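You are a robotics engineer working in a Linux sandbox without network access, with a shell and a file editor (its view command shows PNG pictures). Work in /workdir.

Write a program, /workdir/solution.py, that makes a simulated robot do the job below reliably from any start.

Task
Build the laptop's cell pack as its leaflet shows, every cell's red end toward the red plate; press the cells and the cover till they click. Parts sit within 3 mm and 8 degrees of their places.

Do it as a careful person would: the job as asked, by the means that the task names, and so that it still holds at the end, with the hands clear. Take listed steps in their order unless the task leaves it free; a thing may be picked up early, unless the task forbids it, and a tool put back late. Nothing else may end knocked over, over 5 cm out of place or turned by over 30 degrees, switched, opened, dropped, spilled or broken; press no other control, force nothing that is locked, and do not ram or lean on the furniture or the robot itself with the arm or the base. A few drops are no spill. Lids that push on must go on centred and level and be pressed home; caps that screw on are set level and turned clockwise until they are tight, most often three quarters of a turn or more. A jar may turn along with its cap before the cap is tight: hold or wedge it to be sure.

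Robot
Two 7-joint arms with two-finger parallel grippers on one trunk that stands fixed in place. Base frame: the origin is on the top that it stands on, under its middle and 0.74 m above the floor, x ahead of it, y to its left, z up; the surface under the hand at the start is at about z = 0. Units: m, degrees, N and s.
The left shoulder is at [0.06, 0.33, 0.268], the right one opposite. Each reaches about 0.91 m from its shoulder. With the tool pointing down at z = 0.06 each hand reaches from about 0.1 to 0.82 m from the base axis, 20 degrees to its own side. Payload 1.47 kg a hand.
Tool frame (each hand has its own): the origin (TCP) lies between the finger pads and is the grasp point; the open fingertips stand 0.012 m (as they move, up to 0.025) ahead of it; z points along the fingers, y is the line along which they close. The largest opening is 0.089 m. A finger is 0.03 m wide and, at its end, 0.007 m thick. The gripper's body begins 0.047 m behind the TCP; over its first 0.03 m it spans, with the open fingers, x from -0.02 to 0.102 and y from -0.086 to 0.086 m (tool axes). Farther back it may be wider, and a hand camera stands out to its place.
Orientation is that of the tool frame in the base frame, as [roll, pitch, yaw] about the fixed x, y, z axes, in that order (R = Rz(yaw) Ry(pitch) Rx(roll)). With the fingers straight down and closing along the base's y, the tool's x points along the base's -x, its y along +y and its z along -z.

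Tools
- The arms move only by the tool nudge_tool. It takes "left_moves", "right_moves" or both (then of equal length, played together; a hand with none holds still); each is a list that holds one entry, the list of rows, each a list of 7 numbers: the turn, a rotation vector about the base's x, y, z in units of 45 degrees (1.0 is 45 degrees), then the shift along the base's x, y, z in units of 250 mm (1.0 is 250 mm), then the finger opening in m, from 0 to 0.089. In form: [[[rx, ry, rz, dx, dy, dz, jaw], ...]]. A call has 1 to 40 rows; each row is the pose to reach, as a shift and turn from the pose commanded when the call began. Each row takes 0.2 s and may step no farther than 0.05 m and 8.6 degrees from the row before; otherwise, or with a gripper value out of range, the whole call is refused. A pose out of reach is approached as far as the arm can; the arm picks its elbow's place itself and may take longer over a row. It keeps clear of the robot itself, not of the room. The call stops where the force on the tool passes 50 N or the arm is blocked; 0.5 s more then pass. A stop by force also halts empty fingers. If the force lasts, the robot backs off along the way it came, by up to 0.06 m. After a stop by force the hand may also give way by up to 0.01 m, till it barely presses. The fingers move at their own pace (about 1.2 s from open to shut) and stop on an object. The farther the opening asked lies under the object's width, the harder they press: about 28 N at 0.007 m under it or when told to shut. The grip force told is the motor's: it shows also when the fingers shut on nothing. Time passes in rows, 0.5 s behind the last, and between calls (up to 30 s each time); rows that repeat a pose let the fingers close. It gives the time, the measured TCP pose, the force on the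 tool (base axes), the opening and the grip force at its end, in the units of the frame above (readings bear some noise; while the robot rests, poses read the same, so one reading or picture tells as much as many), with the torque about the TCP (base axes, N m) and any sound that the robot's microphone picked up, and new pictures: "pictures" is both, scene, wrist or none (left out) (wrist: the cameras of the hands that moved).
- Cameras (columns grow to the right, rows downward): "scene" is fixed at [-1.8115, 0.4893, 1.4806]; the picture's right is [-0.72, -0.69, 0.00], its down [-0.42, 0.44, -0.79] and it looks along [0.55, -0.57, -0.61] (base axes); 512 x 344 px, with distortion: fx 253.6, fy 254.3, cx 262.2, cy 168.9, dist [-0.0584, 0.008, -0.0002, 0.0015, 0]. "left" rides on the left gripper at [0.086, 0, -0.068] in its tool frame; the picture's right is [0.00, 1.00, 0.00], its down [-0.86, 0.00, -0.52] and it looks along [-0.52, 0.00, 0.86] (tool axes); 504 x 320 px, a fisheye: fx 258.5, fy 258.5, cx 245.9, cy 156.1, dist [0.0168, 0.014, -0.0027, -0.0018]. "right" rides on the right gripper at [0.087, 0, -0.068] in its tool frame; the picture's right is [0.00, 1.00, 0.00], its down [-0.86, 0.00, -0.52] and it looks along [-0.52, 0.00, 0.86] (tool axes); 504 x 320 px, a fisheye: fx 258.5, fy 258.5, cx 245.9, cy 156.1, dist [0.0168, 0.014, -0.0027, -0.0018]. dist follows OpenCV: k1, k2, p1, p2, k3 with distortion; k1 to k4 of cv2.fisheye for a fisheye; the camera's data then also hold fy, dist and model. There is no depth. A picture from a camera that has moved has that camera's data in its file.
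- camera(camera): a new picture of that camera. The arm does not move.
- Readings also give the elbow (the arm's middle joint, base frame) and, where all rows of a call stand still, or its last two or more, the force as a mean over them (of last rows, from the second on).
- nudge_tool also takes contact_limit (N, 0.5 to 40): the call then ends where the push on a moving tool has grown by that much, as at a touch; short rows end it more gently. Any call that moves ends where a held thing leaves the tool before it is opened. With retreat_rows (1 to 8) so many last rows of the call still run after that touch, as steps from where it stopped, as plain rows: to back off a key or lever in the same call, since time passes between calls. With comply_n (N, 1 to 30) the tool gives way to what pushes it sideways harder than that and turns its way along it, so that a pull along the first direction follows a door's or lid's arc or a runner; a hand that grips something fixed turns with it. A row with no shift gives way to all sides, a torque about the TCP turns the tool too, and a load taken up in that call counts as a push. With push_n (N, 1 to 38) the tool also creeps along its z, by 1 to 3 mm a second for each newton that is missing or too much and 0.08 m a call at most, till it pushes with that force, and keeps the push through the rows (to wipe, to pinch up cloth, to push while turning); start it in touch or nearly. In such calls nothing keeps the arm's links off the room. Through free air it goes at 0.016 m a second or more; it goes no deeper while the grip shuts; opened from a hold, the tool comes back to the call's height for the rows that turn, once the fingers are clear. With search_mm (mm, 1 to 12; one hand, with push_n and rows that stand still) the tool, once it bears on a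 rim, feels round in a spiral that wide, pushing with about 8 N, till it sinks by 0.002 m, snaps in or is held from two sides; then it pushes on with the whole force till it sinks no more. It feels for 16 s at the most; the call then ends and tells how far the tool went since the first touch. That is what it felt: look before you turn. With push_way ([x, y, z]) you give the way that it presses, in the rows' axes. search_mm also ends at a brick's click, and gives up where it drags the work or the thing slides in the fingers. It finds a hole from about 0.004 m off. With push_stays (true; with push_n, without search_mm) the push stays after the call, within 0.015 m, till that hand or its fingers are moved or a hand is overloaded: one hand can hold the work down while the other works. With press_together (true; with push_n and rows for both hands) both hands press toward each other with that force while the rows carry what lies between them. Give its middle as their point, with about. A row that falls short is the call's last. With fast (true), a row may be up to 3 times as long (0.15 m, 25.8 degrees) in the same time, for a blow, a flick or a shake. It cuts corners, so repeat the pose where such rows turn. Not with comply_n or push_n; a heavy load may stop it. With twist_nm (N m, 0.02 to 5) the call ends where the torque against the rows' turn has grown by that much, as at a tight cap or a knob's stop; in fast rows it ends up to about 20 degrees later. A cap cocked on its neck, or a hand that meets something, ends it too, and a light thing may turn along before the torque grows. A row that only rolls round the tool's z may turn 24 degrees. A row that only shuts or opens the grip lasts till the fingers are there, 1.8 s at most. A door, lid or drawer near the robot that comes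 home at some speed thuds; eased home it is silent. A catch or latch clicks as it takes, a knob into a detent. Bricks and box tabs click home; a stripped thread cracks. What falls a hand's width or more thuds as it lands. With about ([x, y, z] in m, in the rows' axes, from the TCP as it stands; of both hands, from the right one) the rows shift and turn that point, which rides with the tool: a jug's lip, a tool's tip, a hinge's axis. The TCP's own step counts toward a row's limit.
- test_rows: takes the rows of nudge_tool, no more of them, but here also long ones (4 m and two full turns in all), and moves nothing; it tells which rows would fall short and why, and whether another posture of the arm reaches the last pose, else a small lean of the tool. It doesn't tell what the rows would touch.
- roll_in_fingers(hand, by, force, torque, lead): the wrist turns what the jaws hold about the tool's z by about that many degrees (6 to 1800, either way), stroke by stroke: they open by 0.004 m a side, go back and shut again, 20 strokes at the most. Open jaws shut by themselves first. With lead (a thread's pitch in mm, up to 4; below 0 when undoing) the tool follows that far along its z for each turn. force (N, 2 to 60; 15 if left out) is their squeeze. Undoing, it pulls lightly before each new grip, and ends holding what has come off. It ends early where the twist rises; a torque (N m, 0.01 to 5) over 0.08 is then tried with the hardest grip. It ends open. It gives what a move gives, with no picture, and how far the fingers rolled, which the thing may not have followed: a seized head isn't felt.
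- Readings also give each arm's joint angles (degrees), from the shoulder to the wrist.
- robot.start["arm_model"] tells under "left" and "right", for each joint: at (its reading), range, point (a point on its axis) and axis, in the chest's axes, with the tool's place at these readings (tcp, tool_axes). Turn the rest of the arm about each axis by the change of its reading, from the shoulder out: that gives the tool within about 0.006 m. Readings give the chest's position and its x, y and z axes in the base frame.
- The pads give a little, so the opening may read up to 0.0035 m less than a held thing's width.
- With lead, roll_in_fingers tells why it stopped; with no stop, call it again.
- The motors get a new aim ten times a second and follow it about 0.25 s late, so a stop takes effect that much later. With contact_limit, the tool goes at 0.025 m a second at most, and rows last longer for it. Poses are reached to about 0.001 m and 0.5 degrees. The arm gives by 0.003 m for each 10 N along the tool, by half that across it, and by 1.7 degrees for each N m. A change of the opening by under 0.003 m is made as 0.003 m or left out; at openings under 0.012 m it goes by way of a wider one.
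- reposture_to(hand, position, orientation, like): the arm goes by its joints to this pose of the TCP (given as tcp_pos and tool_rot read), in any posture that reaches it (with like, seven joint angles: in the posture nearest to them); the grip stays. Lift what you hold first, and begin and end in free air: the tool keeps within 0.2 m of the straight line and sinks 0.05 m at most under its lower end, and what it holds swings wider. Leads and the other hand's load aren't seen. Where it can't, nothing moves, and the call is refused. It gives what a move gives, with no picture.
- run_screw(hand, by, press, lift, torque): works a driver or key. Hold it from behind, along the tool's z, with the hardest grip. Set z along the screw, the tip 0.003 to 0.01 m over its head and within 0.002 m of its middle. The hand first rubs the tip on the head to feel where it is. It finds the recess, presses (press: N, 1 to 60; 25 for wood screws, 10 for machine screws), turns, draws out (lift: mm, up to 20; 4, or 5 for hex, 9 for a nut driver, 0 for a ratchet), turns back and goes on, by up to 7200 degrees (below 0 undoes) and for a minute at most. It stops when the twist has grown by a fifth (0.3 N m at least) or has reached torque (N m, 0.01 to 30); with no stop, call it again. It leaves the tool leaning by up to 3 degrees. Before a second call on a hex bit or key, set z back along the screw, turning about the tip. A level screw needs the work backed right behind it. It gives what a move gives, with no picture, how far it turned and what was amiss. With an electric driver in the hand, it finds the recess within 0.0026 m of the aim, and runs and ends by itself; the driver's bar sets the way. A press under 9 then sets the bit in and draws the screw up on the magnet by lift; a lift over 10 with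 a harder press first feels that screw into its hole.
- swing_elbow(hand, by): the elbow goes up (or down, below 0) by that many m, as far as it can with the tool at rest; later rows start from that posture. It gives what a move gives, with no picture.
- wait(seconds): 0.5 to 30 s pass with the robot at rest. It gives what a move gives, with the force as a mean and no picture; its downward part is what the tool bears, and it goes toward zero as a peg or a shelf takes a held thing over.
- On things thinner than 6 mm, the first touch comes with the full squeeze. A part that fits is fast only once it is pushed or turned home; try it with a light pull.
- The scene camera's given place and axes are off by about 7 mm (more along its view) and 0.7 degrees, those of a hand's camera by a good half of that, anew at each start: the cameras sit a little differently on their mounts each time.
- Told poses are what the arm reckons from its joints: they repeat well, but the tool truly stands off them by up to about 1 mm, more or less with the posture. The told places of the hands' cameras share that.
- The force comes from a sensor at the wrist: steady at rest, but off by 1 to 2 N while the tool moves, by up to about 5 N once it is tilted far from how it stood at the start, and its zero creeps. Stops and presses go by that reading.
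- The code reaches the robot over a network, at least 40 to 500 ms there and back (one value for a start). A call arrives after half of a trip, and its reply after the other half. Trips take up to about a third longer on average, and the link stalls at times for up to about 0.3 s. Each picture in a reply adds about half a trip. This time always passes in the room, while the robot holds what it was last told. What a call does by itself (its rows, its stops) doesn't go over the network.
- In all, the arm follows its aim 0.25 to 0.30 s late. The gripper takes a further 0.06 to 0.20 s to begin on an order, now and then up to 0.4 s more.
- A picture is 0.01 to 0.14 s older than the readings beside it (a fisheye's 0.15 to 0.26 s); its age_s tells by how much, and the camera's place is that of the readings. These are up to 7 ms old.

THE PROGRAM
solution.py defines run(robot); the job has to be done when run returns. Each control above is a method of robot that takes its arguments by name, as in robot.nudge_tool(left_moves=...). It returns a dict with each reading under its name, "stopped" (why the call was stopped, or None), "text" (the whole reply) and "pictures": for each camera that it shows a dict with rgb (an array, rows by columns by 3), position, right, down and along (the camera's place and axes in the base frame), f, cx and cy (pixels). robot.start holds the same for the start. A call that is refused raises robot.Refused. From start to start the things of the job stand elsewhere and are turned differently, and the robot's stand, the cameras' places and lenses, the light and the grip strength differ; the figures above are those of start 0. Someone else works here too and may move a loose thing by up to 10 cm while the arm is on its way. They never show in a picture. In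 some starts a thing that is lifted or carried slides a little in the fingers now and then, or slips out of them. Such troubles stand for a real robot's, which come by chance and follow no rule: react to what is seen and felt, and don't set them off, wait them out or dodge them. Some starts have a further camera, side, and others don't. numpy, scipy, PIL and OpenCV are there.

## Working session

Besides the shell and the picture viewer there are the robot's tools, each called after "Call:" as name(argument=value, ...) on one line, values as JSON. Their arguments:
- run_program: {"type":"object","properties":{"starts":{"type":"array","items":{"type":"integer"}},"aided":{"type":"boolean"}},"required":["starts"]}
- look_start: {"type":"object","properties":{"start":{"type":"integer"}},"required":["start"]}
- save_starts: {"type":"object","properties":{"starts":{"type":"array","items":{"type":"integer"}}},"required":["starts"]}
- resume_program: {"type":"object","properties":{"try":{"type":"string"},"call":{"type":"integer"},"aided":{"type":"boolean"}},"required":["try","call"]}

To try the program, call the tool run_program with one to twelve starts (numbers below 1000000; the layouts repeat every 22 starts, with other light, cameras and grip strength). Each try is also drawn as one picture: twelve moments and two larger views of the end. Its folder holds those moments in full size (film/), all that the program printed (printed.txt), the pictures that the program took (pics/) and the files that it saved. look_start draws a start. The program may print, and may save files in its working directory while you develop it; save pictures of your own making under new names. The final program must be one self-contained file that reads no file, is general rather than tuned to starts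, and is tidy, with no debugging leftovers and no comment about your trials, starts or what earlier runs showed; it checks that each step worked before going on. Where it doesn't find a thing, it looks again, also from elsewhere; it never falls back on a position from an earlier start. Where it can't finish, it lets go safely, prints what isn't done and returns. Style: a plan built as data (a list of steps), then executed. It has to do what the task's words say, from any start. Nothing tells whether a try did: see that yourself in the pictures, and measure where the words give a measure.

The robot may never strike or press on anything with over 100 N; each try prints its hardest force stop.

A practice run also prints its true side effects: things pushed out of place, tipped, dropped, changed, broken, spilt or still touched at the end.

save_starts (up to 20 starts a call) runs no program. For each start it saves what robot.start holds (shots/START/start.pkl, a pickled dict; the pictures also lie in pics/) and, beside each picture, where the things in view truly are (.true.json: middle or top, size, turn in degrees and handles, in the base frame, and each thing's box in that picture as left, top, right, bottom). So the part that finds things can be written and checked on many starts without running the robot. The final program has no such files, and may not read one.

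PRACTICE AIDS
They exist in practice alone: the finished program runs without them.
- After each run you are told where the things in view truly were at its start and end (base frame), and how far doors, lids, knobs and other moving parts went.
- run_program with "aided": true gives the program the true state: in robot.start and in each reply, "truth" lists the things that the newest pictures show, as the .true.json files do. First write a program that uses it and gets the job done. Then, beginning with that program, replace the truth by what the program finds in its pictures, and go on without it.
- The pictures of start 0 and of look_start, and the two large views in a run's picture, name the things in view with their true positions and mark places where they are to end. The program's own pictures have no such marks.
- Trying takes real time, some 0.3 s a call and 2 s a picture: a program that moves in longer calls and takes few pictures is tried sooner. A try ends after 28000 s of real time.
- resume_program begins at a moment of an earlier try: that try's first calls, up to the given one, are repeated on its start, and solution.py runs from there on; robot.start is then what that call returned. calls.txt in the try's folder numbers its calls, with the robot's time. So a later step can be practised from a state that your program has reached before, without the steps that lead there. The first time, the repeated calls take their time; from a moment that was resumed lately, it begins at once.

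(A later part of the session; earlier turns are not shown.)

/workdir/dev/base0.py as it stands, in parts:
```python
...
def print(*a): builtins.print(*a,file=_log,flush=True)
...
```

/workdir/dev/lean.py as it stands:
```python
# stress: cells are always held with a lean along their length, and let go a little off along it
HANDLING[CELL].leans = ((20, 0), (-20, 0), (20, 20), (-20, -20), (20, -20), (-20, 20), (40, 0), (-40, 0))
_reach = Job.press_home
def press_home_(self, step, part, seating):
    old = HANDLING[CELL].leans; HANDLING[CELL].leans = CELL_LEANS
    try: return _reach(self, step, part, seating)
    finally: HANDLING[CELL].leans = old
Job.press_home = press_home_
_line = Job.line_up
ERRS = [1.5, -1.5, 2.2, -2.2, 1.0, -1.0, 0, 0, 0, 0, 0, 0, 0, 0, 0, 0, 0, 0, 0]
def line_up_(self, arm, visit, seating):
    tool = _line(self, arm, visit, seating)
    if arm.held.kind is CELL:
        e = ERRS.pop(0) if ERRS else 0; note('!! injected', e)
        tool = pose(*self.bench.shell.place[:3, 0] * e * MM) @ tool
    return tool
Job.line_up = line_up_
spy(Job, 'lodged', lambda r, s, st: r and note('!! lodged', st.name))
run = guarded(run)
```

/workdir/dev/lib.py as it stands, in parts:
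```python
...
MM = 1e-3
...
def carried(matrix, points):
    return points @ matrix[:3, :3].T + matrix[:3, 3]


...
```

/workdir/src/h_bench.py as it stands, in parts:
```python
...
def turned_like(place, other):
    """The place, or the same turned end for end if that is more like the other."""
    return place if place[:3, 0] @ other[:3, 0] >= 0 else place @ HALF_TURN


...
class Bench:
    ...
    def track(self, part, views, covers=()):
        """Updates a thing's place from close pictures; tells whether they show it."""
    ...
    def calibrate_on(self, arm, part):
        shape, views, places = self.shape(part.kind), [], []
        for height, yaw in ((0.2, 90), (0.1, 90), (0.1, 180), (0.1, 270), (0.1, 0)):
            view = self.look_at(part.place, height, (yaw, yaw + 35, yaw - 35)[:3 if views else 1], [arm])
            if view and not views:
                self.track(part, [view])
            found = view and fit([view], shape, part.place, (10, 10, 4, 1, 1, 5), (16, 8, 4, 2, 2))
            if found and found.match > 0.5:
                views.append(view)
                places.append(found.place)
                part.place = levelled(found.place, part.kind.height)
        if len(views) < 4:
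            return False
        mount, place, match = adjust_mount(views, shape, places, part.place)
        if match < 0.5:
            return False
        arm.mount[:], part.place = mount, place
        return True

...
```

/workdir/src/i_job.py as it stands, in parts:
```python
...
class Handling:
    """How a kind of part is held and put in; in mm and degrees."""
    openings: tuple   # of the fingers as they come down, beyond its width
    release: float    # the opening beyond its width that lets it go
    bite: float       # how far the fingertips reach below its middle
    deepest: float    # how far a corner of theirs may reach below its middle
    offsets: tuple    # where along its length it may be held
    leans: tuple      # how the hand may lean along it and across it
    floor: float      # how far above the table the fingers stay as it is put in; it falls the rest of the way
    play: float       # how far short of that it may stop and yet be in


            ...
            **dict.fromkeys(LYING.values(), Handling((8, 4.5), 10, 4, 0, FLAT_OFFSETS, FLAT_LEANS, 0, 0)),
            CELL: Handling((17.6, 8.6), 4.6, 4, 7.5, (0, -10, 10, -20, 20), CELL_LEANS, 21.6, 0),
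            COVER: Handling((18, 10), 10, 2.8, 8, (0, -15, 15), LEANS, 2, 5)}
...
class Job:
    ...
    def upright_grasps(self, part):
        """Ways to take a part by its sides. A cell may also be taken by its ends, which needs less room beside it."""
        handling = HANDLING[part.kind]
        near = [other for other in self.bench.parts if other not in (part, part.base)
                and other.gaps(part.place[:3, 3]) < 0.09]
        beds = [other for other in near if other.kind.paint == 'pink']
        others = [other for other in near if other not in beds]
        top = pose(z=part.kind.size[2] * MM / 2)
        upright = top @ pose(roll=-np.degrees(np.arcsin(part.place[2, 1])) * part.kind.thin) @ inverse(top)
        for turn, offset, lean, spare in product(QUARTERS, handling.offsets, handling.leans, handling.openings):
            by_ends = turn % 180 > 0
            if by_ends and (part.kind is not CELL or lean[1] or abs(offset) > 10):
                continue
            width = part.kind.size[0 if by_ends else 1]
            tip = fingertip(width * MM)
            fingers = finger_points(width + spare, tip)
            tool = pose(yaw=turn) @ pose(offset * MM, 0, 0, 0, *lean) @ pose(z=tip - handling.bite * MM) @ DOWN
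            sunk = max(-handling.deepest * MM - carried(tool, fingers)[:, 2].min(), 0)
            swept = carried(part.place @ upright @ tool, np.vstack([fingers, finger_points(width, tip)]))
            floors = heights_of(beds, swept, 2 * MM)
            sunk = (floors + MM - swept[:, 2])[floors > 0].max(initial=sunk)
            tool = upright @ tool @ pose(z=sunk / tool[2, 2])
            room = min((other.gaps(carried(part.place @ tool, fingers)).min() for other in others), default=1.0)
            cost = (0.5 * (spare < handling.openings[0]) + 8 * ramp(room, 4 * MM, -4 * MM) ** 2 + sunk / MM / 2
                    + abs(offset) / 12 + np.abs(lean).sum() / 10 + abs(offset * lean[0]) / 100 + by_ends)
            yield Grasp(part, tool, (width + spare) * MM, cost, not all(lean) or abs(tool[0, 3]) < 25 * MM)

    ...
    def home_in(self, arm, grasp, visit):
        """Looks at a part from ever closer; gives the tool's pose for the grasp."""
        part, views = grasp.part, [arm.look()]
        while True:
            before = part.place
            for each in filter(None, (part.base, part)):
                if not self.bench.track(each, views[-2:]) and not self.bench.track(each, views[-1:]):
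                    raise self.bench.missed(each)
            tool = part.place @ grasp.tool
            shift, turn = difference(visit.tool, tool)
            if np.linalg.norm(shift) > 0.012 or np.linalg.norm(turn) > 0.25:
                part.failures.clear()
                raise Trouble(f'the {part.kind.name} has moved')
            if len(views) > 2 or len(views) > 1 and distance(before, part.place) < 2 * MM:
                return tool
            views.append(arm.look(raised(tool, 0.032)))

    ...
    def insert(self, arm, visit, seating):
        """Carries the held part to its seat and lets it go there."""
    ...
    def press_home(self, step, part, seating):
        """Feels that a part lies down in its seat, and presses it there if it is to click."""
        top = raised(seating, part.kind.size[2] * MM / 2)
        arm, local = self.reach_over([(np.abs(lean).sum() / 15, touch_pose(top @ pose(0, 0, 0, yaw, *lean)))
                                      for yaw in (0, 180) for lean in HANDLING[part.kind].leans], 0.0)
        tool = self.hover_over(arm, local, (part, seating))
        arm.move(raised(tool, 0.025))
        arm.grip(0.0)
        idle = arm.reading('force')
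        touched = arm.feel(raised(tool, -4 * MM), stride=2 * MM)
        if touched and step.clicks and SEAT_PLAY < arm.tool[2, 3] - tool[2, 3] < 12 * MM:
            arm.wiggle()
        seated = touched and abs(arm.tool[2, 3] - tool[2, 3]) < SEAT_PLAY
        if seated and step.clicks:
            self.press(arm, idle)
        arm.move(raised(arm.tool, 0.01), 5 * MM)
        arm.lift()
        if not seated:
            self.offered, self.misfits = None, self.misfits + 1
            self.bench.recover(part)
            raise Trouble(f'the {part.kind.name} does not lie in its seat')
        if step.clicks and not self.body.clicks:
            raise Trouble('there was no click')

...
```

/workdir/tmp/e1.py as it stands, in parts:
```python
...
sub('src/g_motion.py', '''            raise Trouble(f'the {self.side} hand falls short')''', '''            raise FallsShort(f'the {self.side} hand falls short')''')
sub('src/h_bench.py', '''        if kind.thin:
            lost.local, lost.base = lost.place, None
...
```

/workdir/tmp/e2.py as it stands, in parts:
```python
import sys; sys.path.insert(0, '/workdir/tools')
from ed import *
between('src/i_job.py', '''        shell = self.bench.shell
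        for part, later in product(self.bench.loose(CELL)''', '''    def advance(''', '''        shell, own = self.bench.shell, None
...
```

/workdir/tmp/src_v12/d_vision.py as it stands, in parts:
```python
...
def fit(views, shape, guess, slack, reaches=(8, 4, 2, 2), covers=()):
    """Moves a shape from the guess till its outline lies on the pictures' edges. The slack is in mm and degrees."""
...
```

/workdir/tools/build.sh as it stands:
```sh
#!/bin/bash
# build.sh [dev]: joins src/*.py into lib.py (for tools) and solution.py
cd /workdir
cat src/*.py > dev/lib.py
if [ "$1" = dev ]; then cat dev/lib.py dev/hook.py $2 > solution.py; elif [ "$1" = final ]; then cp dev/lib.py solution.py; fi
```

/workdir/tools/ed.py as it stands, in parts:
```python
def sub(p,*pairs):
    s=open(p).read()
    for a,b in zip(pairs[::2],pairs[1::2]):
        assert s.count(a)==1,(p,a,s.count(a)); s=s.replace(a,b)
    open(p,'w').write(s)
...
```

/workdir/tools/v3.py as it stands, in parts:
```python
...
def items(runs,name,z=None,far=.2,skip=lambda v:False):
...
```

```bash
cd /workdir && sed -n 515,562p runs/059_start101/log.txt | cut -c1-170; echo ...; sed -n 614,656p runs/059_start101/log.txt | cut -c1-170
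```

```text
   hold cell  [0.0 -0.0 0.0|p0.0 y-0.0] 0.52 0.59 0.09 0.07 0.13 0.04
   track shell True (252.6 342.1 0.0|-84.0) p-0.0 ERR[-0.1 -0.4 0.0|0.0] tilt0 0.66
   book cell ERR[0.2 -0.6 0.4|-0.1] tilt0
!! injected 2.2
  #355 t654 nud l d[  0.    -2.32 -32.15] r0.0 n5 -> [253.9 416.6  52.3] g18.4 F[ 0.6  0.1 -0.6]  
  #356 t655 nud l d[ 0.    0.   -2.85] r0.0 n2 lim2 -> [253.9 416.7  49.8] g18.4 F[ 0.7  0.4 -0.5]  
  #357 t656 nud l d[0. 0. 0.] r0.0 n1 -> [253.9 416.8  49.8] g23.2 F[ 0.7  0.3 -0.1]  
  #358 t658 nud l d[ 0.  0. 15.] r0.0 n3 -> [254.  417.   65.2] g23.2 F[ 0.6  0.5 -0.3]  
 press_home
  #359 t658 nud l d[ 0.   0.  34.8] r0.0 n2 -> [254.3 416.8  99.7] g23.2 F[ 0.6  0.5 -0.5]  
  #360 t660 rep l J[ 11 -29 -30 159 -17  68 -88] off 1 -> [256.1 411.5 116. ] g23.2 F[0.4 0.3 0. ]  
   over left (-69.0 10.9 46.2|-0.0) lean 20
  #361 t661 nud l d[  0.   0. -40.] r0.0 n4 PIC87 -> [255.7 412.3  76. ] g23.2 F[ 0.4  0.1 -0.1]  
   track shell True (252.8 341.5 0.0|-83.9) p-0.0 ERR[0.5 -0.3 0.0|0.1] tilt0 0.70
  #362 t662 nud l d[ 0.09 -0.56 -5.  ] r0.1 n1 -> [256.2 410.7  71.4] g23.2 F[0.3 0.2 0. ]  
  #363 t664 nud l d[0. 0. 0.] r0.0 n1 -> [256.1 410.7  71.3] g0.0 F[ 0.4  0.3 -0.1]  
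  #364 t666 nud l d[  0.   0. -29.] r0.0 n15 lim3 -> [256.6 411.2  57.4] g0.0 F[0.4 0.2 0.1]  STOP stopped in row 9 (left hand): the force on the tool changed by as much 
  #365 t671 nud l d[ 0. -0.  0.] r0.0 n24 -> [255.8 410.8  56.7] g0.0 F[-0.5 -0.4  3.3]  
   wiggled (255.8 410.8 56.7|-84.0)
  #366 t672 nud l d[ 0.    0.   10.99] r0.0 n3 -> [256.1 411.2  66.6] g0.0 F[ 0.4  0.1 -0.3]  
  #367 t674 nud l d[ 0.   0.  33.4] r0.0 n2 -> [255.8 411.6 100.6] g0.0 F[ 0.7  0.2 -0.2]  
 recover
 search
  #368 t676 rep l J[  7 -48 -20 151 -16  75   3] off 1 -> [304.5 414.4 240.6] g0.0 F[0.4 0.2 0.1]  
  #369 t678 nud l d[0. 0. 0.] r0.0 n1 -> [304.5 414.4 240.5] g88.8 F[ 0.4  0.3 -0.2]  
  #370 t679 nud l d[0. 0. 0.] r0.0 n1 PIC88 -> [304.5 414.4 240.5] g88.8 F[0.4 0.3 0. ]  
   register cell ['(446.8 223.0 9.2|141.9)', '(261.8 342.5 11.6|-83.9)', '(96.6 186.5 9.2|-0.4)', '(269.2 273.8 11.6|-83.9)', '(164.3 501.3 9.2|143.2)', '(251.4 410.2 10.
!! TROUBLE in press_home : the cell does not lie in its seat
== STEP cell 3 cpu 100
!! lodged cell 3
 press_home
  #371 t682 rep l J[  4 -27 -23 159 -14  67  89] off 1 -> [256.5 411.  116.3] g88.8 F[0.6 0.2 0.2]  
   over left (-69.0 10.9 46.2|-180.0) lean 20
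  #372 t683 nud l d[  0.   0. -40.] r0.0 n4 PIC89 -> [255.9 410.9  75.7] g88.8 F[0.4 0.2 0. ]  
   track shell True (252.7 341.8 0.0|-84.0) p-0.0 ERR[0.2 -0.3 0.0|0.0] tilt0 0.76
  #373 t684 nud l d[ 0.03  0.29 -5.  ] r0.1 n1 -> [255.6 411.9  71.4] g88.8 F[0.1 0.1 0.2]  
  #374 t686 nud l d[0. 0. 0.] r0.0 n1 -> [255.9 411.4  71.2] g0.0 F[0.4 0.2 0. ]  
  #375 t689 nud l d[  0.03   0.   -29.  ] r0.0 n15 lim3 -> [256.8 411.2  57. ] g0.0 F[0.5 0.1 0.5]  STOP stopped in row 9 (left hand): the force on the tool changed by as
  #376 t694 nud l d[ 0. -0.  0.] r0.0 n24 -> [252.4 411.5  46.6] g0.0 F[ 0.4  0.3 -0.1]  
   wiggled (252.4 411.5 46.6|95.8)
  #377 t695 nud l d[ 0.    0.01 -1.8 ] r0.0 n3 -> [252.5 411.2  45.7] g0.0 F[0.3 0.2 0.2]  
  #378 t696 nud l d[-0.01  0.   -1.8 ] r0.0 n3 -> [252.5 411.3  43.5] g0.0 F[0.5 0.1 0. ]  
  #379 t698 nud l d[ 0.01 -0.01 -1.8 ] r0.0 n3 -> [252.7 411.3  43.3] g0.0 F[-1.2 -0.5  6.5]  
  #380 t699 nud l d[-0.24 -0.11 -1.8 ] r0.0 n3 -> [252.8 411.3  43.3] g0.0 F[-2.8 -0.5 10.4]  
  #381 t700 nud l d[-0.48 -0.11 -1.8 ] r0.0 n3 -> [253.6 411.3  43.3] g0.0 F[-2.6 -0.4 16.2] snap 
  #382 t701 nud l d[ 1.92  0.01 15.67] r0.0 n4 -> [254.5 411.3  53.8] g0.0 F[ 0.6  0.2 -0.2]  
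  #383 t702 nud l d[ 0.   0.  46.2] r0.0 n2 -> [253.8 411.3 100.7] g0.0 F[ 0.8  0.3 -0.1]  
== STEP cell 4 cpu 100
...
   track shell True (253.3 341.7 0.0|-84.1) p-0.0 ERR[0.3 0.3 0.0|-0.1] tilt0 0.60 0.32 0.30
   book cell ERR[0.1 0.1 -0.1|-0.2] tilt23
!! injected -2.2
  #418 t764 nud l d[ -0.15   1.95 -31.55] r0.1 n5 -> [247.9 266.8  53.7] g18.0 F[ 0.3  0.5 -0.2]  
  #419 t765 nud l d[ 0.    0.   -3.45] r0.0 n3 lim2 -> [248.2 266.6  50.1] g18.0 F[0.2 0.5 0.1]  
  #420 t766 nud l d[0. 0. 0.] r0.0 n1 -> [248.2 266.6  50.1] g23.2 F[0.1 0.5 0.3]  
  #421 t768 nud l d[ 0.  0. 15.] r0.0 n3 -> [248.2 266.6  64.4] g23.2 F[0.4 0.5 0.1]  
 press_home
  #422 t768 nud l d[ 0.   0.  35.6] r0.0 n2 -> [248.1 266.5 100.4] g23.2 F[ 0.4  0.7 -0.3]  
  #423 t771 rep l J[ 42 -43 -38 128 -36  96 153] off 2 -> [350.5 461.2 322. ] g23.2 F[0.4 0.5 0.2]  
  #424 t773 rep l J[ 16 -44 -42  88 -33 122 146] off 5 -> [141.6 638.8 499.3] g23.2 F[0.5 0.5 0.2]  
  #425 t775 rep r J[ 78   7 -13  87  -3  85  -9] off 3 -> [285.7 131.9 364.8] g22.8 F[0.3 0.9 0.3]  
  #426 t776 rep r J[ 77  38  -6  83   4  60 -26] off 0 -> [247.9 270.4 115.3] g22.8 F[0.3 1.4 0.7]  
   over right (69.0 -13.1 45.3|180.0) lean 0
  #427 t778 nud r d[  0.     0.61 -40.  ] r0.0 n4 PIC97 -> [247.  272.3  75.8] g22.8 F[0.5 1.4 0.4]  
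   track shell True (251.8 342.6 0.0|-83.7) p-0.0 ERR[-0.7 -1.1 0.0|0.3] tilt0 0.66
  #428 t780 nud r d[-1.09  0.89 -5.  ] r0.3 n1 -> [246.8 273.2  70.3] g22.8 F[0.7 0.8 0.3]  
  #429 t781 nud r d[0. 0. 0.] r0.0 n1 -> [246.9 273.1  70.3] g0.0 F[0.7 0.6 0.4]  
  #430 t783 nud r d[  0.   0. -29.] r0.0 n15 lim3 -> [246.9 273.5  58. ] g0.0 F[0.2 1.1 1.2]  STOP stopped in row 9 (right hand): the force on the tool changed by as much
  #431 t784 nud r d[ 0.  0. 10.] r0.0 n3 -> [246.6 273.2  67.7] g0.0 F[0.3 1.3 0.3]  
  #432 t785 nud r d[ 0.   0.  32.3] r0.0 n2 -> [246.  272.8  99.3] g0.0 F[-0.1  1.  -0.4]  
 recover
 search
  #433 t790 rep r J[ 74  23  -4  85   2  72 154] off 0 -> [253.  224.5 240.2] g0.0 F[0.6 1.2 0.3]  
  #434 t792 nud r d[0. 0. 0.] r0.0 n1 -> [253.  224.6 240.1] g88.8 F[0.7 1.2 0.2]  
  #435 t792 nud r d[0. 0. 0.] r0.0 n1 PIC98 -> [253.  224.6 240.1] g88.8 F[0.6 1.2 0.2]  
   register cell ['(260.9 343.6 11.6|-83.7)', '(96.6 186.5 9.2|-0.4)', '(268.4 275.0 11.6|-83.7)', '(253.3 412.2 11.6|-83.7)', '(305.7 320.1 10.3|-30.8)', '(246.5 277.7 1
!! TROUBLE in press_home : the cell does not lie in its seat
== STEP cell 4 cpu 107
 take cell (246.5 277.7 15.3|-83.9) right grasp (-7.5 0.0 20.7|-0.0) lean 20 0 open 36 cost 10.7 1.0 []
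  #436 t798 rep r J[ 75  38  -3  83   3  58 155] off 0 -> [246.6 277.3 106.3] g88.8 F[1.  1.5 0.4]  
  #437 t800 nud r d[0. 0. 0.] r0.0 n1 -> [246.6 277.3 106.8] g36.0 F[0.5 1.  0.4]  
  #438 t800 nud r d[0. 0. 0.] r0.0 n1 PIC99 -> [246.5 277.2 106.8] g36.0 F[0.5 1.  0.5]  
   track cell True (247.2 275.5 17.5|-83.9) p18.7 ERR[-0.7 -0.6 -2.8|0.1] tilt27 0.56 0.64 0.22 0.65 0.66 0.96
  #439 t802 nud r d[  0.56  -1.32 -35.48] r2.2 n4 PIC100 -> [247.5 276.   71.6] g36.0 F[0.4 1.  0.2]  
   track cell True (247.0 275.6 17.7|-83.7) p19.0 ERR[-0.8 -0.8 -2.7|0.3] tilt27 0.56 0.55 0.49 0.63 0.64 0.86
  #440 t803 nud r d[ -0.19  -0.09 -11.8 ] r0.5 n1 -> [247.2 275.8  60. ] g36.0 F[0.4 0.9 0.2]  
  #441 t805 nud r d[  0.   0. -20.] r0.0 n7 lim4 -> [247.7 276.2  45.8] g36.0 F[0.8 1.5 0.8]  STOP stopped in row 7 (right hand): the force on the tool changed by as much
!! TROUBLE in take : the fingers do not get down beside the cell
  #442 t806 nud r d[ 0.   0.  54.2] r0.0 n2 -> [247.1 275.2  99.6] g36.0 F[0.4 1.1 0. ]  
== STEP cell 4 cpu 111
 take cell (247.0 275.6 17.7|-83.7) right grasp (-27.5 0.0 20.7|180.0) lean -20 0 open 36 cost 9.7 2.3 []
  #443 t814 rep r J[ 74  43  -1  74   1  64 -24] off 1 -> [245.1 294.4 116.7] g36.0 F[0.7 1.4 0. ]  
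```

```bash
cd /workdir && sed -n 403,440p runs/059_start104/log.txt | cut -c1-170; echo ...; sed -n 512,550p runs/059_start104/log.txt | cut -c1-170; echo ....;  sed -n 655,692p runs/059_start12/log.txt | cut -c1-170; sed -n 36,75p runs/059_start12/log.txt | cut -c1-170
```

```text
  #271 t638 nud l d[ -0.62  -0.23 -35.27] r2.4 n4 PIC70 -> [172.1  13.2  84.3] g18.3 F[ 0.2  0.3 -0.1]  
   hold cell  [0.0 0.0 0.0|p0.0 y0.0] 0.92 0.91
   track shell True (161.0 12.3 0.0|-48.2) p-0.0 ERR[-0.1 -1.2 0.0|-0.2] tilt0 0.72
   book cell ERR[-0.1 -1.6 0.7|-0.3] tilt2
!! injected 2.2
  #272 t641 nud l d[  1.72  -1.2  -31.72] r0.2 n5 -> [173.3  12.   53. ] g18.3 F[0.2 0.3 0.1]  
  #273 t642 nud l d[ 0.    0.   -3.28] r0.0 n3 lim2 -> [173.2  12.1  49.4] g18.3 F[ 0.2  0.3 -0.1]  
  #274 t644 nud l d[0. 0. 0.] r0.0 n1 -> [173.2  12.1  49.4] g23.1 F[0.1 0.3 0.3]  
  #275 t646 nud l d[ 0.  0. 15.] r0.0 n3 -> [173.5  11.9  65. ] g23.1 F[0.1 0.1 0.2]  
 press_home
  #276 t647 nud l d[ 0.  0. 35.] r0.0 n2 -> [174.   11.7  99.7] g23.1 F[0.4 0.2 0. ]  
  #277 t649 rep l J[ -39   46  110  150  -50   61 -119] off 2 -> [167.9  18.2 115.4] g23.1 F[-0.4  0.3  0.1]  
   over left (-0.0 9.1 45.3|180.0) lean 0
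  #278 t651 nud l d[  0.   0. -40.] r0.0 n4 PIC71 -> [168.2  18.2  75.6] g23.1 F[-0.1  0.3 -0.1]  
   track shell True (160.8 12.1 0.0|-48.1) p-0.0 ERR[-0.1 -1.5 0.0|-0.1] tilt0 0.75
  #279 t652 nud l d[-0.16 -0.2  -5.  ] r0.1 n1 -> [168.2  18.1  70.7] g23.1 F[0.  0.5 0.2]  
  #280 t654 nud l d[0. 0. 0.] r0.0 n1 -> [168.   18.3  70.7] g0.0 F[0.1 0.5 0.1]  
  #281 t657 nud l d[  0.   0. -29.] r0.0 n15 lim3 -> [168.2  18.2  58.2] g0.0 F[-0.1  0.5  0.9]  STOP stopped in row 9 (left hand): the force on the tool changed by as mu
  #282 t658 nud l d[ 0.  0. 10.] r0.0 n2 -> [168.3  18.2  68. ] g0.0 F[0.1 0.5 0.1]  
  #283 t660 nud l d[ 0.  0. 32.] r0.0 n2 -> [168.1  18.6 100.2] g0.0 F[0.2 0.4 0.1]  
 recover
 search
  #284 t662 rep l J[ -40   10   62  121  -21   84 -119] off 2 -> [413.8 271.2 165.4] g0.0 F[0.5 0.3 0.1]  
  #285 t664 rep l J[ -45  -23   19   91    8  110 -117] off 3 -> [369.7 413.1 500.1] g0.0 F[-0.1  0.5  0.1]  
  #286 t666 rep r J[ 71 -28 -24 113 -14  91 -58] off 0 -> [ 349.3 -127.7  400. ] g0.0 F[0.3 0.4 0.6]  
  #287 t669 rep r J[ 83 -21  -9 136  -4  65 -56] off 0 -> [169.3  16.9 240.3] g0.0 F[0.3 0.3 0.5]  
  #288 t671 nud r d[0. 0. 0.] r0.0 n1 -> [169.2  17.  240.2] g88.8 F[0.3 0.2 0.4]  
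  #289 t673 nud r d[0. 0. 0.] r0.0 n1 PIC72 -> [169.2  17.  240.2] g88.8 F[0.3 0.2 0.5]  
   register cell ['(350.6 390.9 9.2|102.0)', '(213.6 -33.2 11.6|-48.1)', '(446.5 44.0 9.2|97.9)', '(504.1 -208.4 9.2|-176.8)', '(156.7 -223.2 13.9|139.8)', '(171.3 15.6 1
!! TROUBLE in press_home : the cell does not lie in its seat
== STEP cell 2 cpu 70
 take cell (171.3 15.6 14.0|-48.9) right grasp (9.9 10.6 27.3|-180.0) lean 20 -18 open 36 cost 9.4 0.4 ['0.7']
  #290 t676 rep r J[ 73   2 -15 136  25  60 -92] off 2 -> [184.5  15.6 111.6] g88.8 F[0.3 0.2 0.5]  
  #291 t678 nud r d[0. 0. 0.] r0.0 n1 -> [184.6  15.7 111.7] g36.0 F[0.3 0.2 0.5]  
  #292 t680 nud r d[0. 0. 0.] r0.0 n1 PIC73 -> [184.6  15.7 111.7] g36.0 F[0.4 0.3 0.5]  
   track cell True (169.8 16.1 16.9|-49.2) p-13.1 ERR[0.6 -1.4 -3.3|-1.2] tilt16 0.71 0.76 0.71 0.99 0.94 0.99
  #293 t682 nud r d[ -4.72   4.37 -34.06] r10.4 n4 PIC74 -> [179.9  20.3  78.1] g35.7 F[0.3 0.5 0.4]  
   track cell True (169.8 16.8 19.8|-48.7) p-15.7 ERR[0.7 -0.9 -0.4|-0.7] tilt16 0.52 0.53 0.21 0.90 0.93 0.95
...
   track shell True (155.5 12.0 0.0|-47.2) p-0.0 ERR[-3.8 -1.2 0.0|-0.2] tilt0 0.53 0.38 0.64
  #340 t779 nud l d[-7.62  7.95  0.  ] r0.0 n3 PIC85 -> [121.   63.6  84.1] g18.3 F[ 0.3  0.2 -0.3]  
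   book cell ERR[0.1 -1.4 1.0|-0.2] tilt1
!! injected -1.0
  #341 t782 nud l d[ -0.7    0.73 -32.46] r0.0 n5 -> [119.8  64.9  52.3] g18.3 F[ 0.3  0.1 -0.2]  
  #342 t783 nud l d[ 0.   -0.05 -2.54] r0.0 n2 lim2 -> [119.8  64.7  49.8] g18.3 F[0.3 0.1 0.2]  
  #343 t785 nud l d[0. 0. 0.] r0.0 n1 -> [119.7  64.8  49.8] g23.1 F[ 0.3 -0.1  0.1]  
  #344 t787 nud l d[ 0.  0. 15.] r0.0 n3 -> [119.7  64.5  64.7] g23.1 F[ 0.4  0.4 -0.1]  
 press_home
  #345 t788 nud l d[ 0.   0.  35.3] r0.0 n2 -> [119.9  64.6 100.2] g23.1 F[ 0.1  0.2 -0.2]  
  #346 t792 rep l J[ -40   10   62  120  -12   89 -125] off 0 -> [380.2 239.4 173.7] g23.1 F[ 0.4 -0.1  0.2]  
  #347 t794 rep l J[ -44  -22   19   91    7  110 -124] off 4 -> [370.1 413.1 499.5] g23.1 F[ 0.2  0.4 -0.4]  
  #348 t797 rep r J[ 65 -19 -22 125  -8  79 -60] off 2 -> [ 348. -108.  283.] g0.0 F[0.4 0.4 0.4]  
  #349 t799 rep r J[ 80   9  -4 124  12  64 -64] off 3 -> [115.7  68.9 114.7] g0.0 F[-0.1  0.   0.3]  
   over right (-69.0 10.9 46.2|-180.0) lean 20
  #350 t801 nud r d[  0.23   0.41 -39.18] r0.1 n4 PIC86 -> [116.5  70.   76.8] g0.0 F[0.4 0.  0.6]  
   track shell True (158.6 10.5 0.0|-46.8) p-0.0 ERR[-0.6 0.1 0.0|0.2] tilt0 0.73
  #351 t803 nud r d[ 2.75 -1.74 -5.  ] r0.3 n1 -> [120.   68.5  72.2] g0.0 F[0.3 0.1 0.5]  
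  #352 t804 nud r d[0. 0. 0.] r0.0 n1 -> [119.8  68.5  72.4] g0.0 F[0.3 0.2 0.4]  
  #353 t807 nud r d[  0.     0.   -29.28] r0.0 n15 lim3 -> [120.   69.1  56.6] g0.0 F[0.5 0.1 1.1]  STOP stopped in row 10 (right hand): the force on the tool changed by 
  #354 t813 nud r d[ 0. -0.  0.] r0.0 n24 -> [119.3  68.1  55.7] g0.0 F[ 1.  -2.5  6.3]  
   wiggled (119.3 68.1 55.7|133.3)
  #355 t815 nud r d[ 0.    0.   11.89] r0.0 n3 -> [118.7  68.1  64.8] g0.0 F[0.4 0.3 0.3]  
  #356 t816 nud r d[ 0.   0.  35.2] r0.0 n2 -> [118.7  67.5 100.2] g0.0 F[0.3 0.4 0. ]  
 recover
 search
  #357 t819 rep r J[ 70   2  -1 126   6  66 -10] off 7 -> [183.7  44.1 151.1] g0.0 F[0.4 0.2 0.2]  
  #358 t821 rep r J[ 60  -6  17 121   2  64  34] off 2 -> [151.2 104.5 240.3] g0.0 F[0.3 0.2 0.2]  
  #359 t823 nud r d[0. 0. 0.] r0.0 n1 -> [151.4 104.3 239.8] g88.8 F[0.4 0.3 0. ]  
  #360 t824 nud r d[0. 0. 0.] r0.0 n1 PIC87 -> [151.4 104.3 239.8] g88.8 F[0.5 0.3 0. ]  
   register cell ['(212.5 -33.6 11.6|-46.8)', '(446.5 44.0 9.2|97.9)', '(504.1 -208.4 9.2|-176.8)', '(156.7 -223.2 13.9|139.8)', '(165.3 16.7 11.6|-46.8)', '(106.7 72.6 1
!! TROUBLE in press_home : the cell does not lie in its seat
== STEP cell 3 cpu 79
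 take cell (106.7 72.6 11.8|-44.4) left grasp (7.5 0.0 20.7|180.0) lean 20 0 open 36 cost 10.7 3.1 ['2.1']
  #361 t830 rep r J[ 42 -22  -4 124  -8  76  33] off 3 -> [ 376.4 -122.9  321.8] g88.8 F[0.5 0.2 0.3]  
  #362 t832 rep r J[ 27 -37 -29 126 -17  87  32] off 3 -> [ 369.9 -412.2  340.4] g88.8 F[0.4 0.2 0.3]  
  #363 t834 rep l J[ -30    9   52  115   -6   92 -128] off 2 -> [387.  219.6 195.4] g23.1 F[-0.1  0.1  0.4]  
  #364 t837 rep l J[ -20   42   90  139  -22   75 -132] off 1 -> [116.1  63.3  99.7] g23.1 F[0.3 0.5 0.1]  
  #365 t838 nud l d[0. 0. 0.] r0.0 n1 -> [116.3  63.6  99.7] g36.0 F[0.4 0.2 0.1]  
....
   hold cell  [0.0 0.0 0.0|p-0.0 y0.0] 0.81 0.81
   track shell True (266.2 -81.0 0.0|-89.0) p-0.0 ERR[-0.0 0.2 0.0|-0.0] tilt0 0.79
  #432 t731 nud l d[ -0.6    0.46 -35.  ] r0.1 n4 PIC102 -> [252.8 -73.6  84.7] g18.4 F[-0.8  0.7 -1. ]  
   hold cell  [0.0 0.0 0.0|p-0.0 y0.0] 0.81 0.81
   track shell True (266.5 -80.9 0.0|-88.9) p-0.0 ERR[-0.1 0.5 0.0|0.1] tilt0 0.78
   book cell ERR[0.2 -0.1 -1.0|-0.2] tilt143
!! injected 0
  #433 t733 nud l d[  0.25   0.04 -31.9 ] r0.1 n5 -> [254.  -73.2  52.8] g18.4 F[-0.3  0.4 -0.7]  
  #434 t734 nud l d[-0.06  0.   -3.1 ] r0.0 n3 lim2 -> [253.6 -73.   49.6] g18.4 F[-0.3  0.8 -0.6]  
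  #435 t736 nud l d[0. 0. 0.] r0.0 n1 -> [253.6 -73.   49.6] g23.2 F[-0.2  0.8 -0.3]  
  #436 t737 nud l d[ 0.  0. 15.] r0.0 n3 -> [253.3 -73.4  64.7] g23.2 F[-0.5  1.  -0.4]  
 press_home
  #437 t738 nud l d[ 0.   0.  35.3] r0.0 n2 -> [253.5 -72.8  99.8] g23.2 F[-0.5  1.  -0.8]  
  #438 t740 rep l J[132  19 -69 136  41  41 124] off 2 -> [235.7 -70.9  78.7] g23.2 F[-0.5  0.8 -0.4]  
  #439 t741 rep l J[107   8 -43 129   8  45 150] off 3 -> [253.5 -81.4 115.6] g23.2 F[-0.6  0.7 -0.6]  
   over left (-0.0 -13.1 45.3|180.0) lean 0
  #440 t742 nud l d[  0.   0. -40.] r0.0 n4 PIC103 -> [253.8 -80.5  75.4] g23.2 F[-0.2  0.5 -0.6]  
   track shell True (266.6 -81.0 0.0|-89.0) p-0.0 ERR[0.0 0.6 0.0|-0.0] tilt0 0.79
  #441 t743 nud l d[ 0.1  -0.09 -5.  ] r0.1 n1 -> [253.6 -80.9  70.6] g23.2 F[-0.3  0.7 -0.7]  
  #442 t745 nud l d[0. 0. 0.] r0.0 n1 -> [253.6 -80.9  70.5] g0.0 F[-0.2  0.7 -0.7]  
  #443 t747 nud l d[  0.   0. -29.] r0.0 n15 lim3 -> [254.1 -81.2  57.5] g0.0 F[-0.2  0.3  0. ]  STOP stopped in row 9 (left hand): the force on the tool changed by as mu
  #444 t748 nud l d[ 0.  0. 10.] r0.0 n3 -> [254.3 -80.7  67.3] g0.0 F[-0.3  0.8 -0.8]  
  #445 t749 nud l d[ 0.   0.  32.7] r0.0 n2 -> [254.  -81.1 100.1] g0.0 F[-0.4  0.3 -0.8]  
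 recover
 search
  #446 t752 rep l J[ 99  -4 -34 119  -2  64  68] off 1 -> [254.6 -80.3 240.3] g0.0 F[-0.3  0.8 -0.6]  
  #447 t754 nud l d[0. 0. 0.] r0.0 n1 -> [254.6 -80.3 240. ] g88.8 F[-0.4  0.7 -0.6]  
  #448 t755 nud l d[0. 0. 0.] r0.0 n1 PIC104 -> [254.6 -80.3 240. ] g88.8 F[-0.2  0.8 -0.5]  
   register cell ['(254.7 -150.3 11.6|-89.0)', '(274.5 -11.9 11.6|-89.0)', '(94.5 189.4 9.2|85.1)', '(276.9 -149.9 11.6|-89.0)', '(275.7 -80.9 11.6|-89.0)', '(251.3 -76.8
!! TROUBLE in press_home : the cell does not lie in its seat
== STEP cell 5 cpu 62
 take cell (251.3 -76.8 13.6|-88.8) right grasp (-9.4 -10.0 25.9|180.0) lean -20 18 open 27 cost 8.5 1.0 ['0.4']
  #449 t758 rep l J[ 53 -13 -24 105  -4  87  67] off 3 -> [431.8 149.1 375. ] g88.8 F[-0.7  0.7 -0.8]  
  #450 t760 rep l J[ 12 -22 -18  91  -7 110  68] off 0 -> [370.1 412.3 499.3] g88.8 F[-0.1  0.3 -0.4]  
  #451 t762 rep r J[ 56 -36 -35 143 -37  70  -8] off 2 -> [ 404.7 -295.4  236.5] g23.2 F[-0.6  0.7  0.3]  
  #452 t764 rep r J[ 92 -24 -28 160 -45  46   6] off 4 -> [241.2 -75.2 110.7] g23.2 F[-0.2  0.9  1.2]  
  #453 t766 nud r d[0. 0. 0.] r0.0 n1 -> [241.4 -75.3 110.7] g27.3 F[0.  0.7 1.3]  
  #454 t767 nud r d[0. 0. 0.] r0.0 n1 PIC105 -> [241.4 -75.3 110.7] g27.3 F[-0.3  0.7  1. ]  
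  #29 t72 rep r J[  62  -28  -11  148   -6   60 -126] off 0 -> [266.5 -82.9 200.4] g88.8 F[ 0.  -0.1  0.1]  
  #30 t73 nud r d[0. 0. 0.] r0.0 n1 PIC13 -> [266.6 -82.9 200.4] g88.8 F[-0.1 -0.2  0.2]  
   track shell True (259.4 -86.0 0.0|-89.2) p-0.0 ERR[2.8 -7.6 0.0|-0.2] tilt0 0.82
  #31 t75 rep r J[  62  -18  -12  158   -6   39 -126] off 0 -> [259.9 -86.3  99.5] g88.8 F[-0.1 -0.1  0.3]  
  #32 t76 nud r d[0. 0. 0.] r0.0 n1 PIC14 -> [259.8 -86.1  99.9] g88.8 F[ 0.1 -0.3  0.6]  
  #33 t81 rep r J[ 53 -20 -13 160  -6  40 101] off 3 -> [ 289.5 -127.4   99.9] g88.8 F[-0.1 -0.2  0.5]  
  #34 t82 nud r d[0. 0. 0.] r0.0 n1 PIC15 -> [ 289.4 -127.4   99.9] g88.8 F[-0.2 -0.1  0.6]  
  #35 t83 rep r J[ 52 -16 -11 156  -4  39  79] off 2 -> [ 302.3 -114.5  100. ] g88.8 F[-0.4 -0.1  0.4]  
  #36 t84 nud r d[0. 0. 0.] r0.0 n1 PIC16 -> [ 302.2 -114.6  100. ] g88.8 F[-0.6 -0.3  0.4]  
  #37 t87 rep r J[ 53 -17  -2 158  -2  39  -4] off 1 -> [261.  -86.5 100.4] g88.8 F[ 0.3 -0.2  0.6]  
  #38 t88 nud r d[0. 0. 0.] r0.0 n1 PIC17 -> [260.9 -86.7 100.3] g88.8 F[0.2 0.1 0.6]  
   calibrated right shell False [-0. -0.  0.] [0. 0. 0.] (260.3 -86.2 0.0|-89.2) 0.83 0.89 0.34 0.34 0.31
  #39 t91 rep r J[  56  -29   -5  149   -3   60 -128] off 0 -> [260.8 -86.5 200. ] g88.8 F[-0.2 -0.3  0.6]  
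  #40 t92 nud r d[0. 0. 0.] r0.0 n1 PIC18 -> [260.9 -86.5 199.7] g88.8 F[-0.1 -0.1  0.6]  
   track shell True (259.3 -85.6 0.0|-89.1) p-0.0 ERR[2.5 -7.7 0.0|-0.1] tilt0 0.83
  #41 t93 rep r J[  56  -17   -5  158   -3   39 -128] off 0 -> [259.9 -85.6  99.9] g88.8 F[-0.3  0.   0.7]  
  #42 t94 nud r d[0. 0. 0.] r0.0 n1 PIC19 -> [259.9 -85.7 100.1] g88.8 F[-0.2  0.1  0.6]  
  #43 t100 rep r J[ 46 -19  -5 160  -2  40  98] off 1 -> [ 289.6 -127.2   99.7] g88.8 F[ 0.  -0.2  0.4]  
  #44 t100 nud r d[0. 0. 0.] r0.0 n1 PIC20 -> [ 289.6 -127.2   99.7] g88.8 F[-0.1  0.   0.4]  
  #45 t102 rep r J[ 49 -16  -7 156  -3  39  78] off 1 -> [ 301.7 -114.6  100.2] g88.8 F[-0.2 -0.3  0.2]  
  #46 t103 nud r d[0. 0. 0.] r0.0 n1 PIC21 -> [ 301.7 -114.5  100.4] g88.8 F[-0.3 -0.4  0.1]  
  #47 t105 rep r J[ 53 -17  -3 158  -1  39  -4] off 1 -> [260.9 -86.7 100. ] g88.8 F[-0.2  0.1  0. ]  
  #48 t106 nud r d[0. 0. 0.] r0.0 n1 PIC22 -> [261.  -86.7 100. ] g88.8 F[-0.1  0.1  0. ]  
   calibrated right shell False [-0. -0.  0.] [0. 0. 0.] (260.2 -86.3 0.0|-89.2) 0.84 0.89 0.33 0.34 0.48
  #49 t108 rep r J[ 33 -24 -23 143 -10  60  -1] off 2 -> [ 404.8 -278.8  199.4] g88.8 F[ 0.  -0.2  0.5]  
  #50 t110 nud r d[0. 0. 0.] r0.0 n1 PIC23 -> [ 404.7 -279.   200.4] g88.8 F[-0.1 -0.2  0.2]  
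   track board rack True (354.5 -291.4 0.0|108.1) p-0.0 ERR[2.0 -8.5 0.0|-179.9] tilt0 1.00
  #51 t111 rep r J[ 30 -23 -24 161 -14  41   0] off 0 -> [ 355.3 -291.   100.4] g88.8 F[ 0.  -0.3  0.8]  
  #52 t112 nud r d[0. 0. 0.] r0.0 n1 PIC24 -> [ 355.3 -291.   100.3] g88.8 F[ 0.1 -0.4  0.8]  
  #53 t114 rep r J[ 30 -24 -25 162 -15  41 -54] off 1 -> [ 352.9 -291.1   99.8] g88.8 F[-0.1 -0.1  0.6]  
  #54 t115 nud r d[0. 0. 0.] r0.0 n1 PIC25 -> [ 353.  -291.3   99.8] g88.8 F[-0.1 -0.1  0.5]  
  #55 t118 rep r J[  34  -26  -28  163  -18   42 -142] off 0 -> [ 345.6 -288.9   99.5] g88.8 F[ 0.1 -0.2  0.1]  
  #56 t118 nud r d[0. 0. 0.] r0.0 n1 PIC26 -> [ 345.7 -289.    99.5] g88.8 F[ 0.1 -0.3  0. ]  
  #57 t123 rep r J[ 25 -18 -26 157 -12  40  47] off 3 -> [ 380.1 -326.7   99.9] g88.8 F[ 0.3 -0.1  0.3]  
  #58 t124 nud r d[0. 0. 0.] r0.0 n1 PIC27 -> [ 380.  -326.7   99.8] g88.8 F[0.3 0.  0.5]  
   calibrated right board rack True [3.45 2.86 4.34] [ 0.44 -0.81 -0.41] (347.1 -296.0 0.0|108.6) 1.00 1.00 1.00 1.00 1.00
   room [0.77 0.58] ['(411.0 45.0 0.0|-90.0)', '(504.0 -702.0 0.0|-90.0)']
   register cover ['(353.0 -65.2 10.0|-87.6)'] 
   register plate rack ['(351.7 187.4 0.0|91.8)'] 
   register board rack ['(348.1 -296.1 0.0|108.6)'] 
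```

```bash
cd /workdir && cat > tools/leans.py <<'EOF'
import glob,re,sys,collections
st=collections.defaultdict(lambda:[0,0,0])
for d in sorted(glob.glob('/workdir/runs/0*_start*')):
    b=int(d.split('/')[-1][:3])
    if not int(sys.argv[1])<=b<=int(sys.argv[2]): continue
    try: L=open(d+'/log.txt').read().split('\n')
    except: continue
    lean=None; ins=False; n=0
    for l in L:
        m=re.match(r' take cell .* lean (-?\d+) (-?\d+) open (\d+)',l)
        if m: lean=(abs(int(m[1])),abs(int(m[2]))); ins=False
        if l.startswith(' insert'): n=0
        if l.startswith('   book cell'): n+=1; ins=True
        if ins and 'does not lie' in l: st[lean][1]+=1; st[lean][0]+=1; st[lean][2]+=n-1; ins=False
        if ins and 'snap' in l: st[lean][0]+=1; st[lean][2]+=n-1; ins=False
for k,v in sorted(st.items()): print(k,'inserts',v[0],'propped',v[1],'re-offers',v[2])
EOF
python3 tools/leans.py 40 57; echo; python3 tools/leans.py 59 59; grep -c "does not lie" runs/056*/printed.txt; grep -n "^CELL\b\|^PLATES\|^BOARD\b\|^def fingertip" -A6 src/e_shapes.py src/b_arms.py | head -60
```

```text
(0, 0) inserts 292 propped 1 re-offers 30
(0, 20) inserts 24 propped 0 re-offers 1
(20, 0) inserts 18 propped 0 re-offers 0
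(20, 18) inserts 8 propped 0 re-offers 5

(20, 0) inserts 19 propped 7 re-offers 8
(20, 18) inserts 5 propped 0 re-offers 4
runs/056_start100/printed.txt:0
runs/056_start101/printed.txt:2
runs/056_start102/printed.txt:0
runs/056_start103/printed.txt:0
runs/056_start104/printed.txt:1
runs/056_start105/printed.txt:0
runs/056_start106/printed.txt:0
runs/056_start107/printed.txt:0
runs/056_start108/printed.txt:0
runs/056_start109/printed.txt:0
src/e_shapes.py:139:CELL = Kind('cell', (65, 18.4, 18.4),
src/e_shapes.py-140-            Shape(Solid(np.vstack([disc(-32.5, 8.8), disc(-32.1, 9.2), disc(21.9, 9.2)]), 'green'),
src/e_shapes.py-141-                  Solid(np.vstack([disc(21.9, 9.2), disc(32.1, 9.2), disc(32.5, 8.8)]), 'red')),
src/e_shapes.py-142-            9.2 * MM, level=10, yaws=range(0, 360, 10), trusted=0.8, count=6,
src/e_shapes.py-143-            pattern=(('green', True, (-26, -16, -6), (-4, 4)), ('green', True, (4, 14), (-4, 4)),
src/e_shapes.py-144-                     ('red', True, (27,), (-3, 3)), ('green', False, (-20, 0, 15), (-16, 16)),
src/e_shapes.py-145-                     ('green', False, (-44, 30), (0,)), ('white', False, (-20, 0, 20), (-16, 16))))
src/e_shapes.py:146:PLATES = {paint: Kind(f'{paint} plate', (47, 2.8, 17.6),
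src/e_shapes.py-147-                      Shape(Solid(box((-23.45, 23.45), (-1.35, 1.35), (-8.8, 8.8)), paint, 1.5 * MM)), 8.8 * MM,
src/e_shapes.py-148-                      count=2 if paint == 'white' else 1)
src/e_shapes.py-149-          for paint in ('red', 'black', 'white')}
src/e_shapes.py:150:BOARD = Kind('guard board', (96, 2, 18), Shape(Solid(box((-48, 48), (-0.9, 0.9), (-9, 9)), 'green', 2 * MM)), 9 * MM)
src/e_shapes.py-151-THIN = (*PLATES.values(), BOARD)
src/e_shapes.py-152-# The black plate does not stand out against the shell, but its strip does.
src/e_shapes.py-153-FACES = {kind: Shape(*kind.shape.solids, *(strip_solids() if kind.paint == 'black' else ())) for kind in THIN}
src/e_shapes.py-154-LYING = {kind: replace(kind, size=(kind.size[0], kind.size[2], kind.size[1]), height=kind.size[1] * MM / 2, proper=kind,
src/e_shapes.py-155-                       shape=Shape(*(solid.moved(inverse(ON_SIDE)) for solid in FACES[kind].solids))) for kind in THIN}
src/e_shapes.py-156-LEANING = {kind: replace(kind, proper=kind) for kind in THIN}
--
src/b_arms.py:33:def fingertip(gap):
src/b_arms.py-34-    """How far the fingertips stand ahead of the TCP."""
src/b_arms.py-35-    return np.interp(gap, [0.02, 0.04, 0.06, 0.075, FULL_GAP], [0.0245, 0.0236, 0.0205, 0.0175, 0.0135])
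src/b_arms.py-36-
src/b_arms.py-37-
src/b_arms.py-38-def links(side, joints):
src/b_arms.py-39-    """Origins and axes of the five outer links and of the tool, for any array of postures."""
```

```bash
cd /workdir && cat > tmp/e3.py <<'EOF'
import sys; sys.path.insert(0, '/workdir/tools')
from ed import *
sub('src/i_job.py', '''    deepest: float    # how far a corner of theirs may reach below its middle
''', '''    deepest: float    # how far a corner of theirs may reach below its middle; more if the hand leans across it
''', '''Handling((17.6, 8.6), 4.6, 4, 7.5,''', '''Handling((17.6, 8.6), 4.6, 4, 5.5,''',
'''            sunk = max(-handling.deepest * MM - carried(tool, fingers)[:, 2].min(), 0)''',
'''            sunk = max(-(handling.deepest + abs(lean[1]) / 10) * MM - carried(tool, fingers)[:, 2].min(), 0)''',
'''tool[2, 3] < 12 * MM:''', '''tool[2, 3] < 15 * MM:''')
sub('src/h_bench.py', '''            if view and not views:
                self.track(part, [view])
            found = view and fit([view], shape, part.place, (10, 10, 4, 1, 1, 5), (16, 8, 4, 2, 2))
            if found and found.match > 0.5:
''', '''            before = part.place
            if view and self.track(part, [view]) and views:
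                part.place = turned_like(part.place, before)
            found = view and fit([view], shape, part.place, (10, 10, 4, 1, 1, 5), (16, 8, 4, 2, 2))
            if found and found.match > 0.5:
''')
EOF
python3 tmp/e3.py; sed -n '/def adjust_mount/,/^def /p' src/d_vision.py | head -50; grep -c "calibrated.*False" runs/05[0-9]*/log.txt | grep -v ":0"; grep -c "calibrated.*False" runs/04[0-9]*/log.txt | grep -v ":0"
```

```text
def adjust_mount(views, shape, places, anchor):
    """The camera's true mount, from pictures of one thing whose place in each is known roughly; and the worst match."""
    mount, values = views[0].mount, np.zeros(13)
    slack = [4, 4, 4, 0.8, 0.8, 0.8, 20, 20, 0, 0, 0, 10, 0.3]
    for scale in (8, 2, 1, 1, 1):
        edges = [find_edges(view, shape, place, 2) for view, place in zip(views, places)]

        def misses(trial):
            moved, place = mount @ small_move(trial[:6]), anchor @ small_move(trial[6:12])
            return [each.misses(place, each.view.tool @ moved)[each.clear] + trial[12] for each in edges]

        values = solve(lambda trial: np.concatenate(misses(trial)), values, slack, scale)
        if scale == 1:
            to_seen = mount @ inverse(mount @ small_move(values[:6]))
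            places = [view.tool @ to_seen @ inverse(view.tool) @ anchor @ small_move(values[6:12]) for view in views]
    matches = [(abs(missed) < 1).sum() / max(len(each.points), 25) for missed, each in zip(misses(values), edges)]
    return mount @ small_move(values[:6]), anchor @ small_move(values[6:12]), min(matches)


runs/051_start54/log.txt:2
runs/054_start71/log.txt:2
runs/055_start73/log.txt:2
runs/059_start12/log.txt:2
runs/040_start7/log.txt:2
runs/042_start7/log.txt:1
runs/043_start7/log.txt:2
runs/044_start7/log.txt:2
```

```bash
cd /workdir && sed -i 's/^ERRS = .*/ERRS = [0.8, -0.8, 1.2, -1.2, 0.5, -0.5]/' dev/lean.py && tools/build.sh dev dev/lean.py
```

```text
(no output)
```

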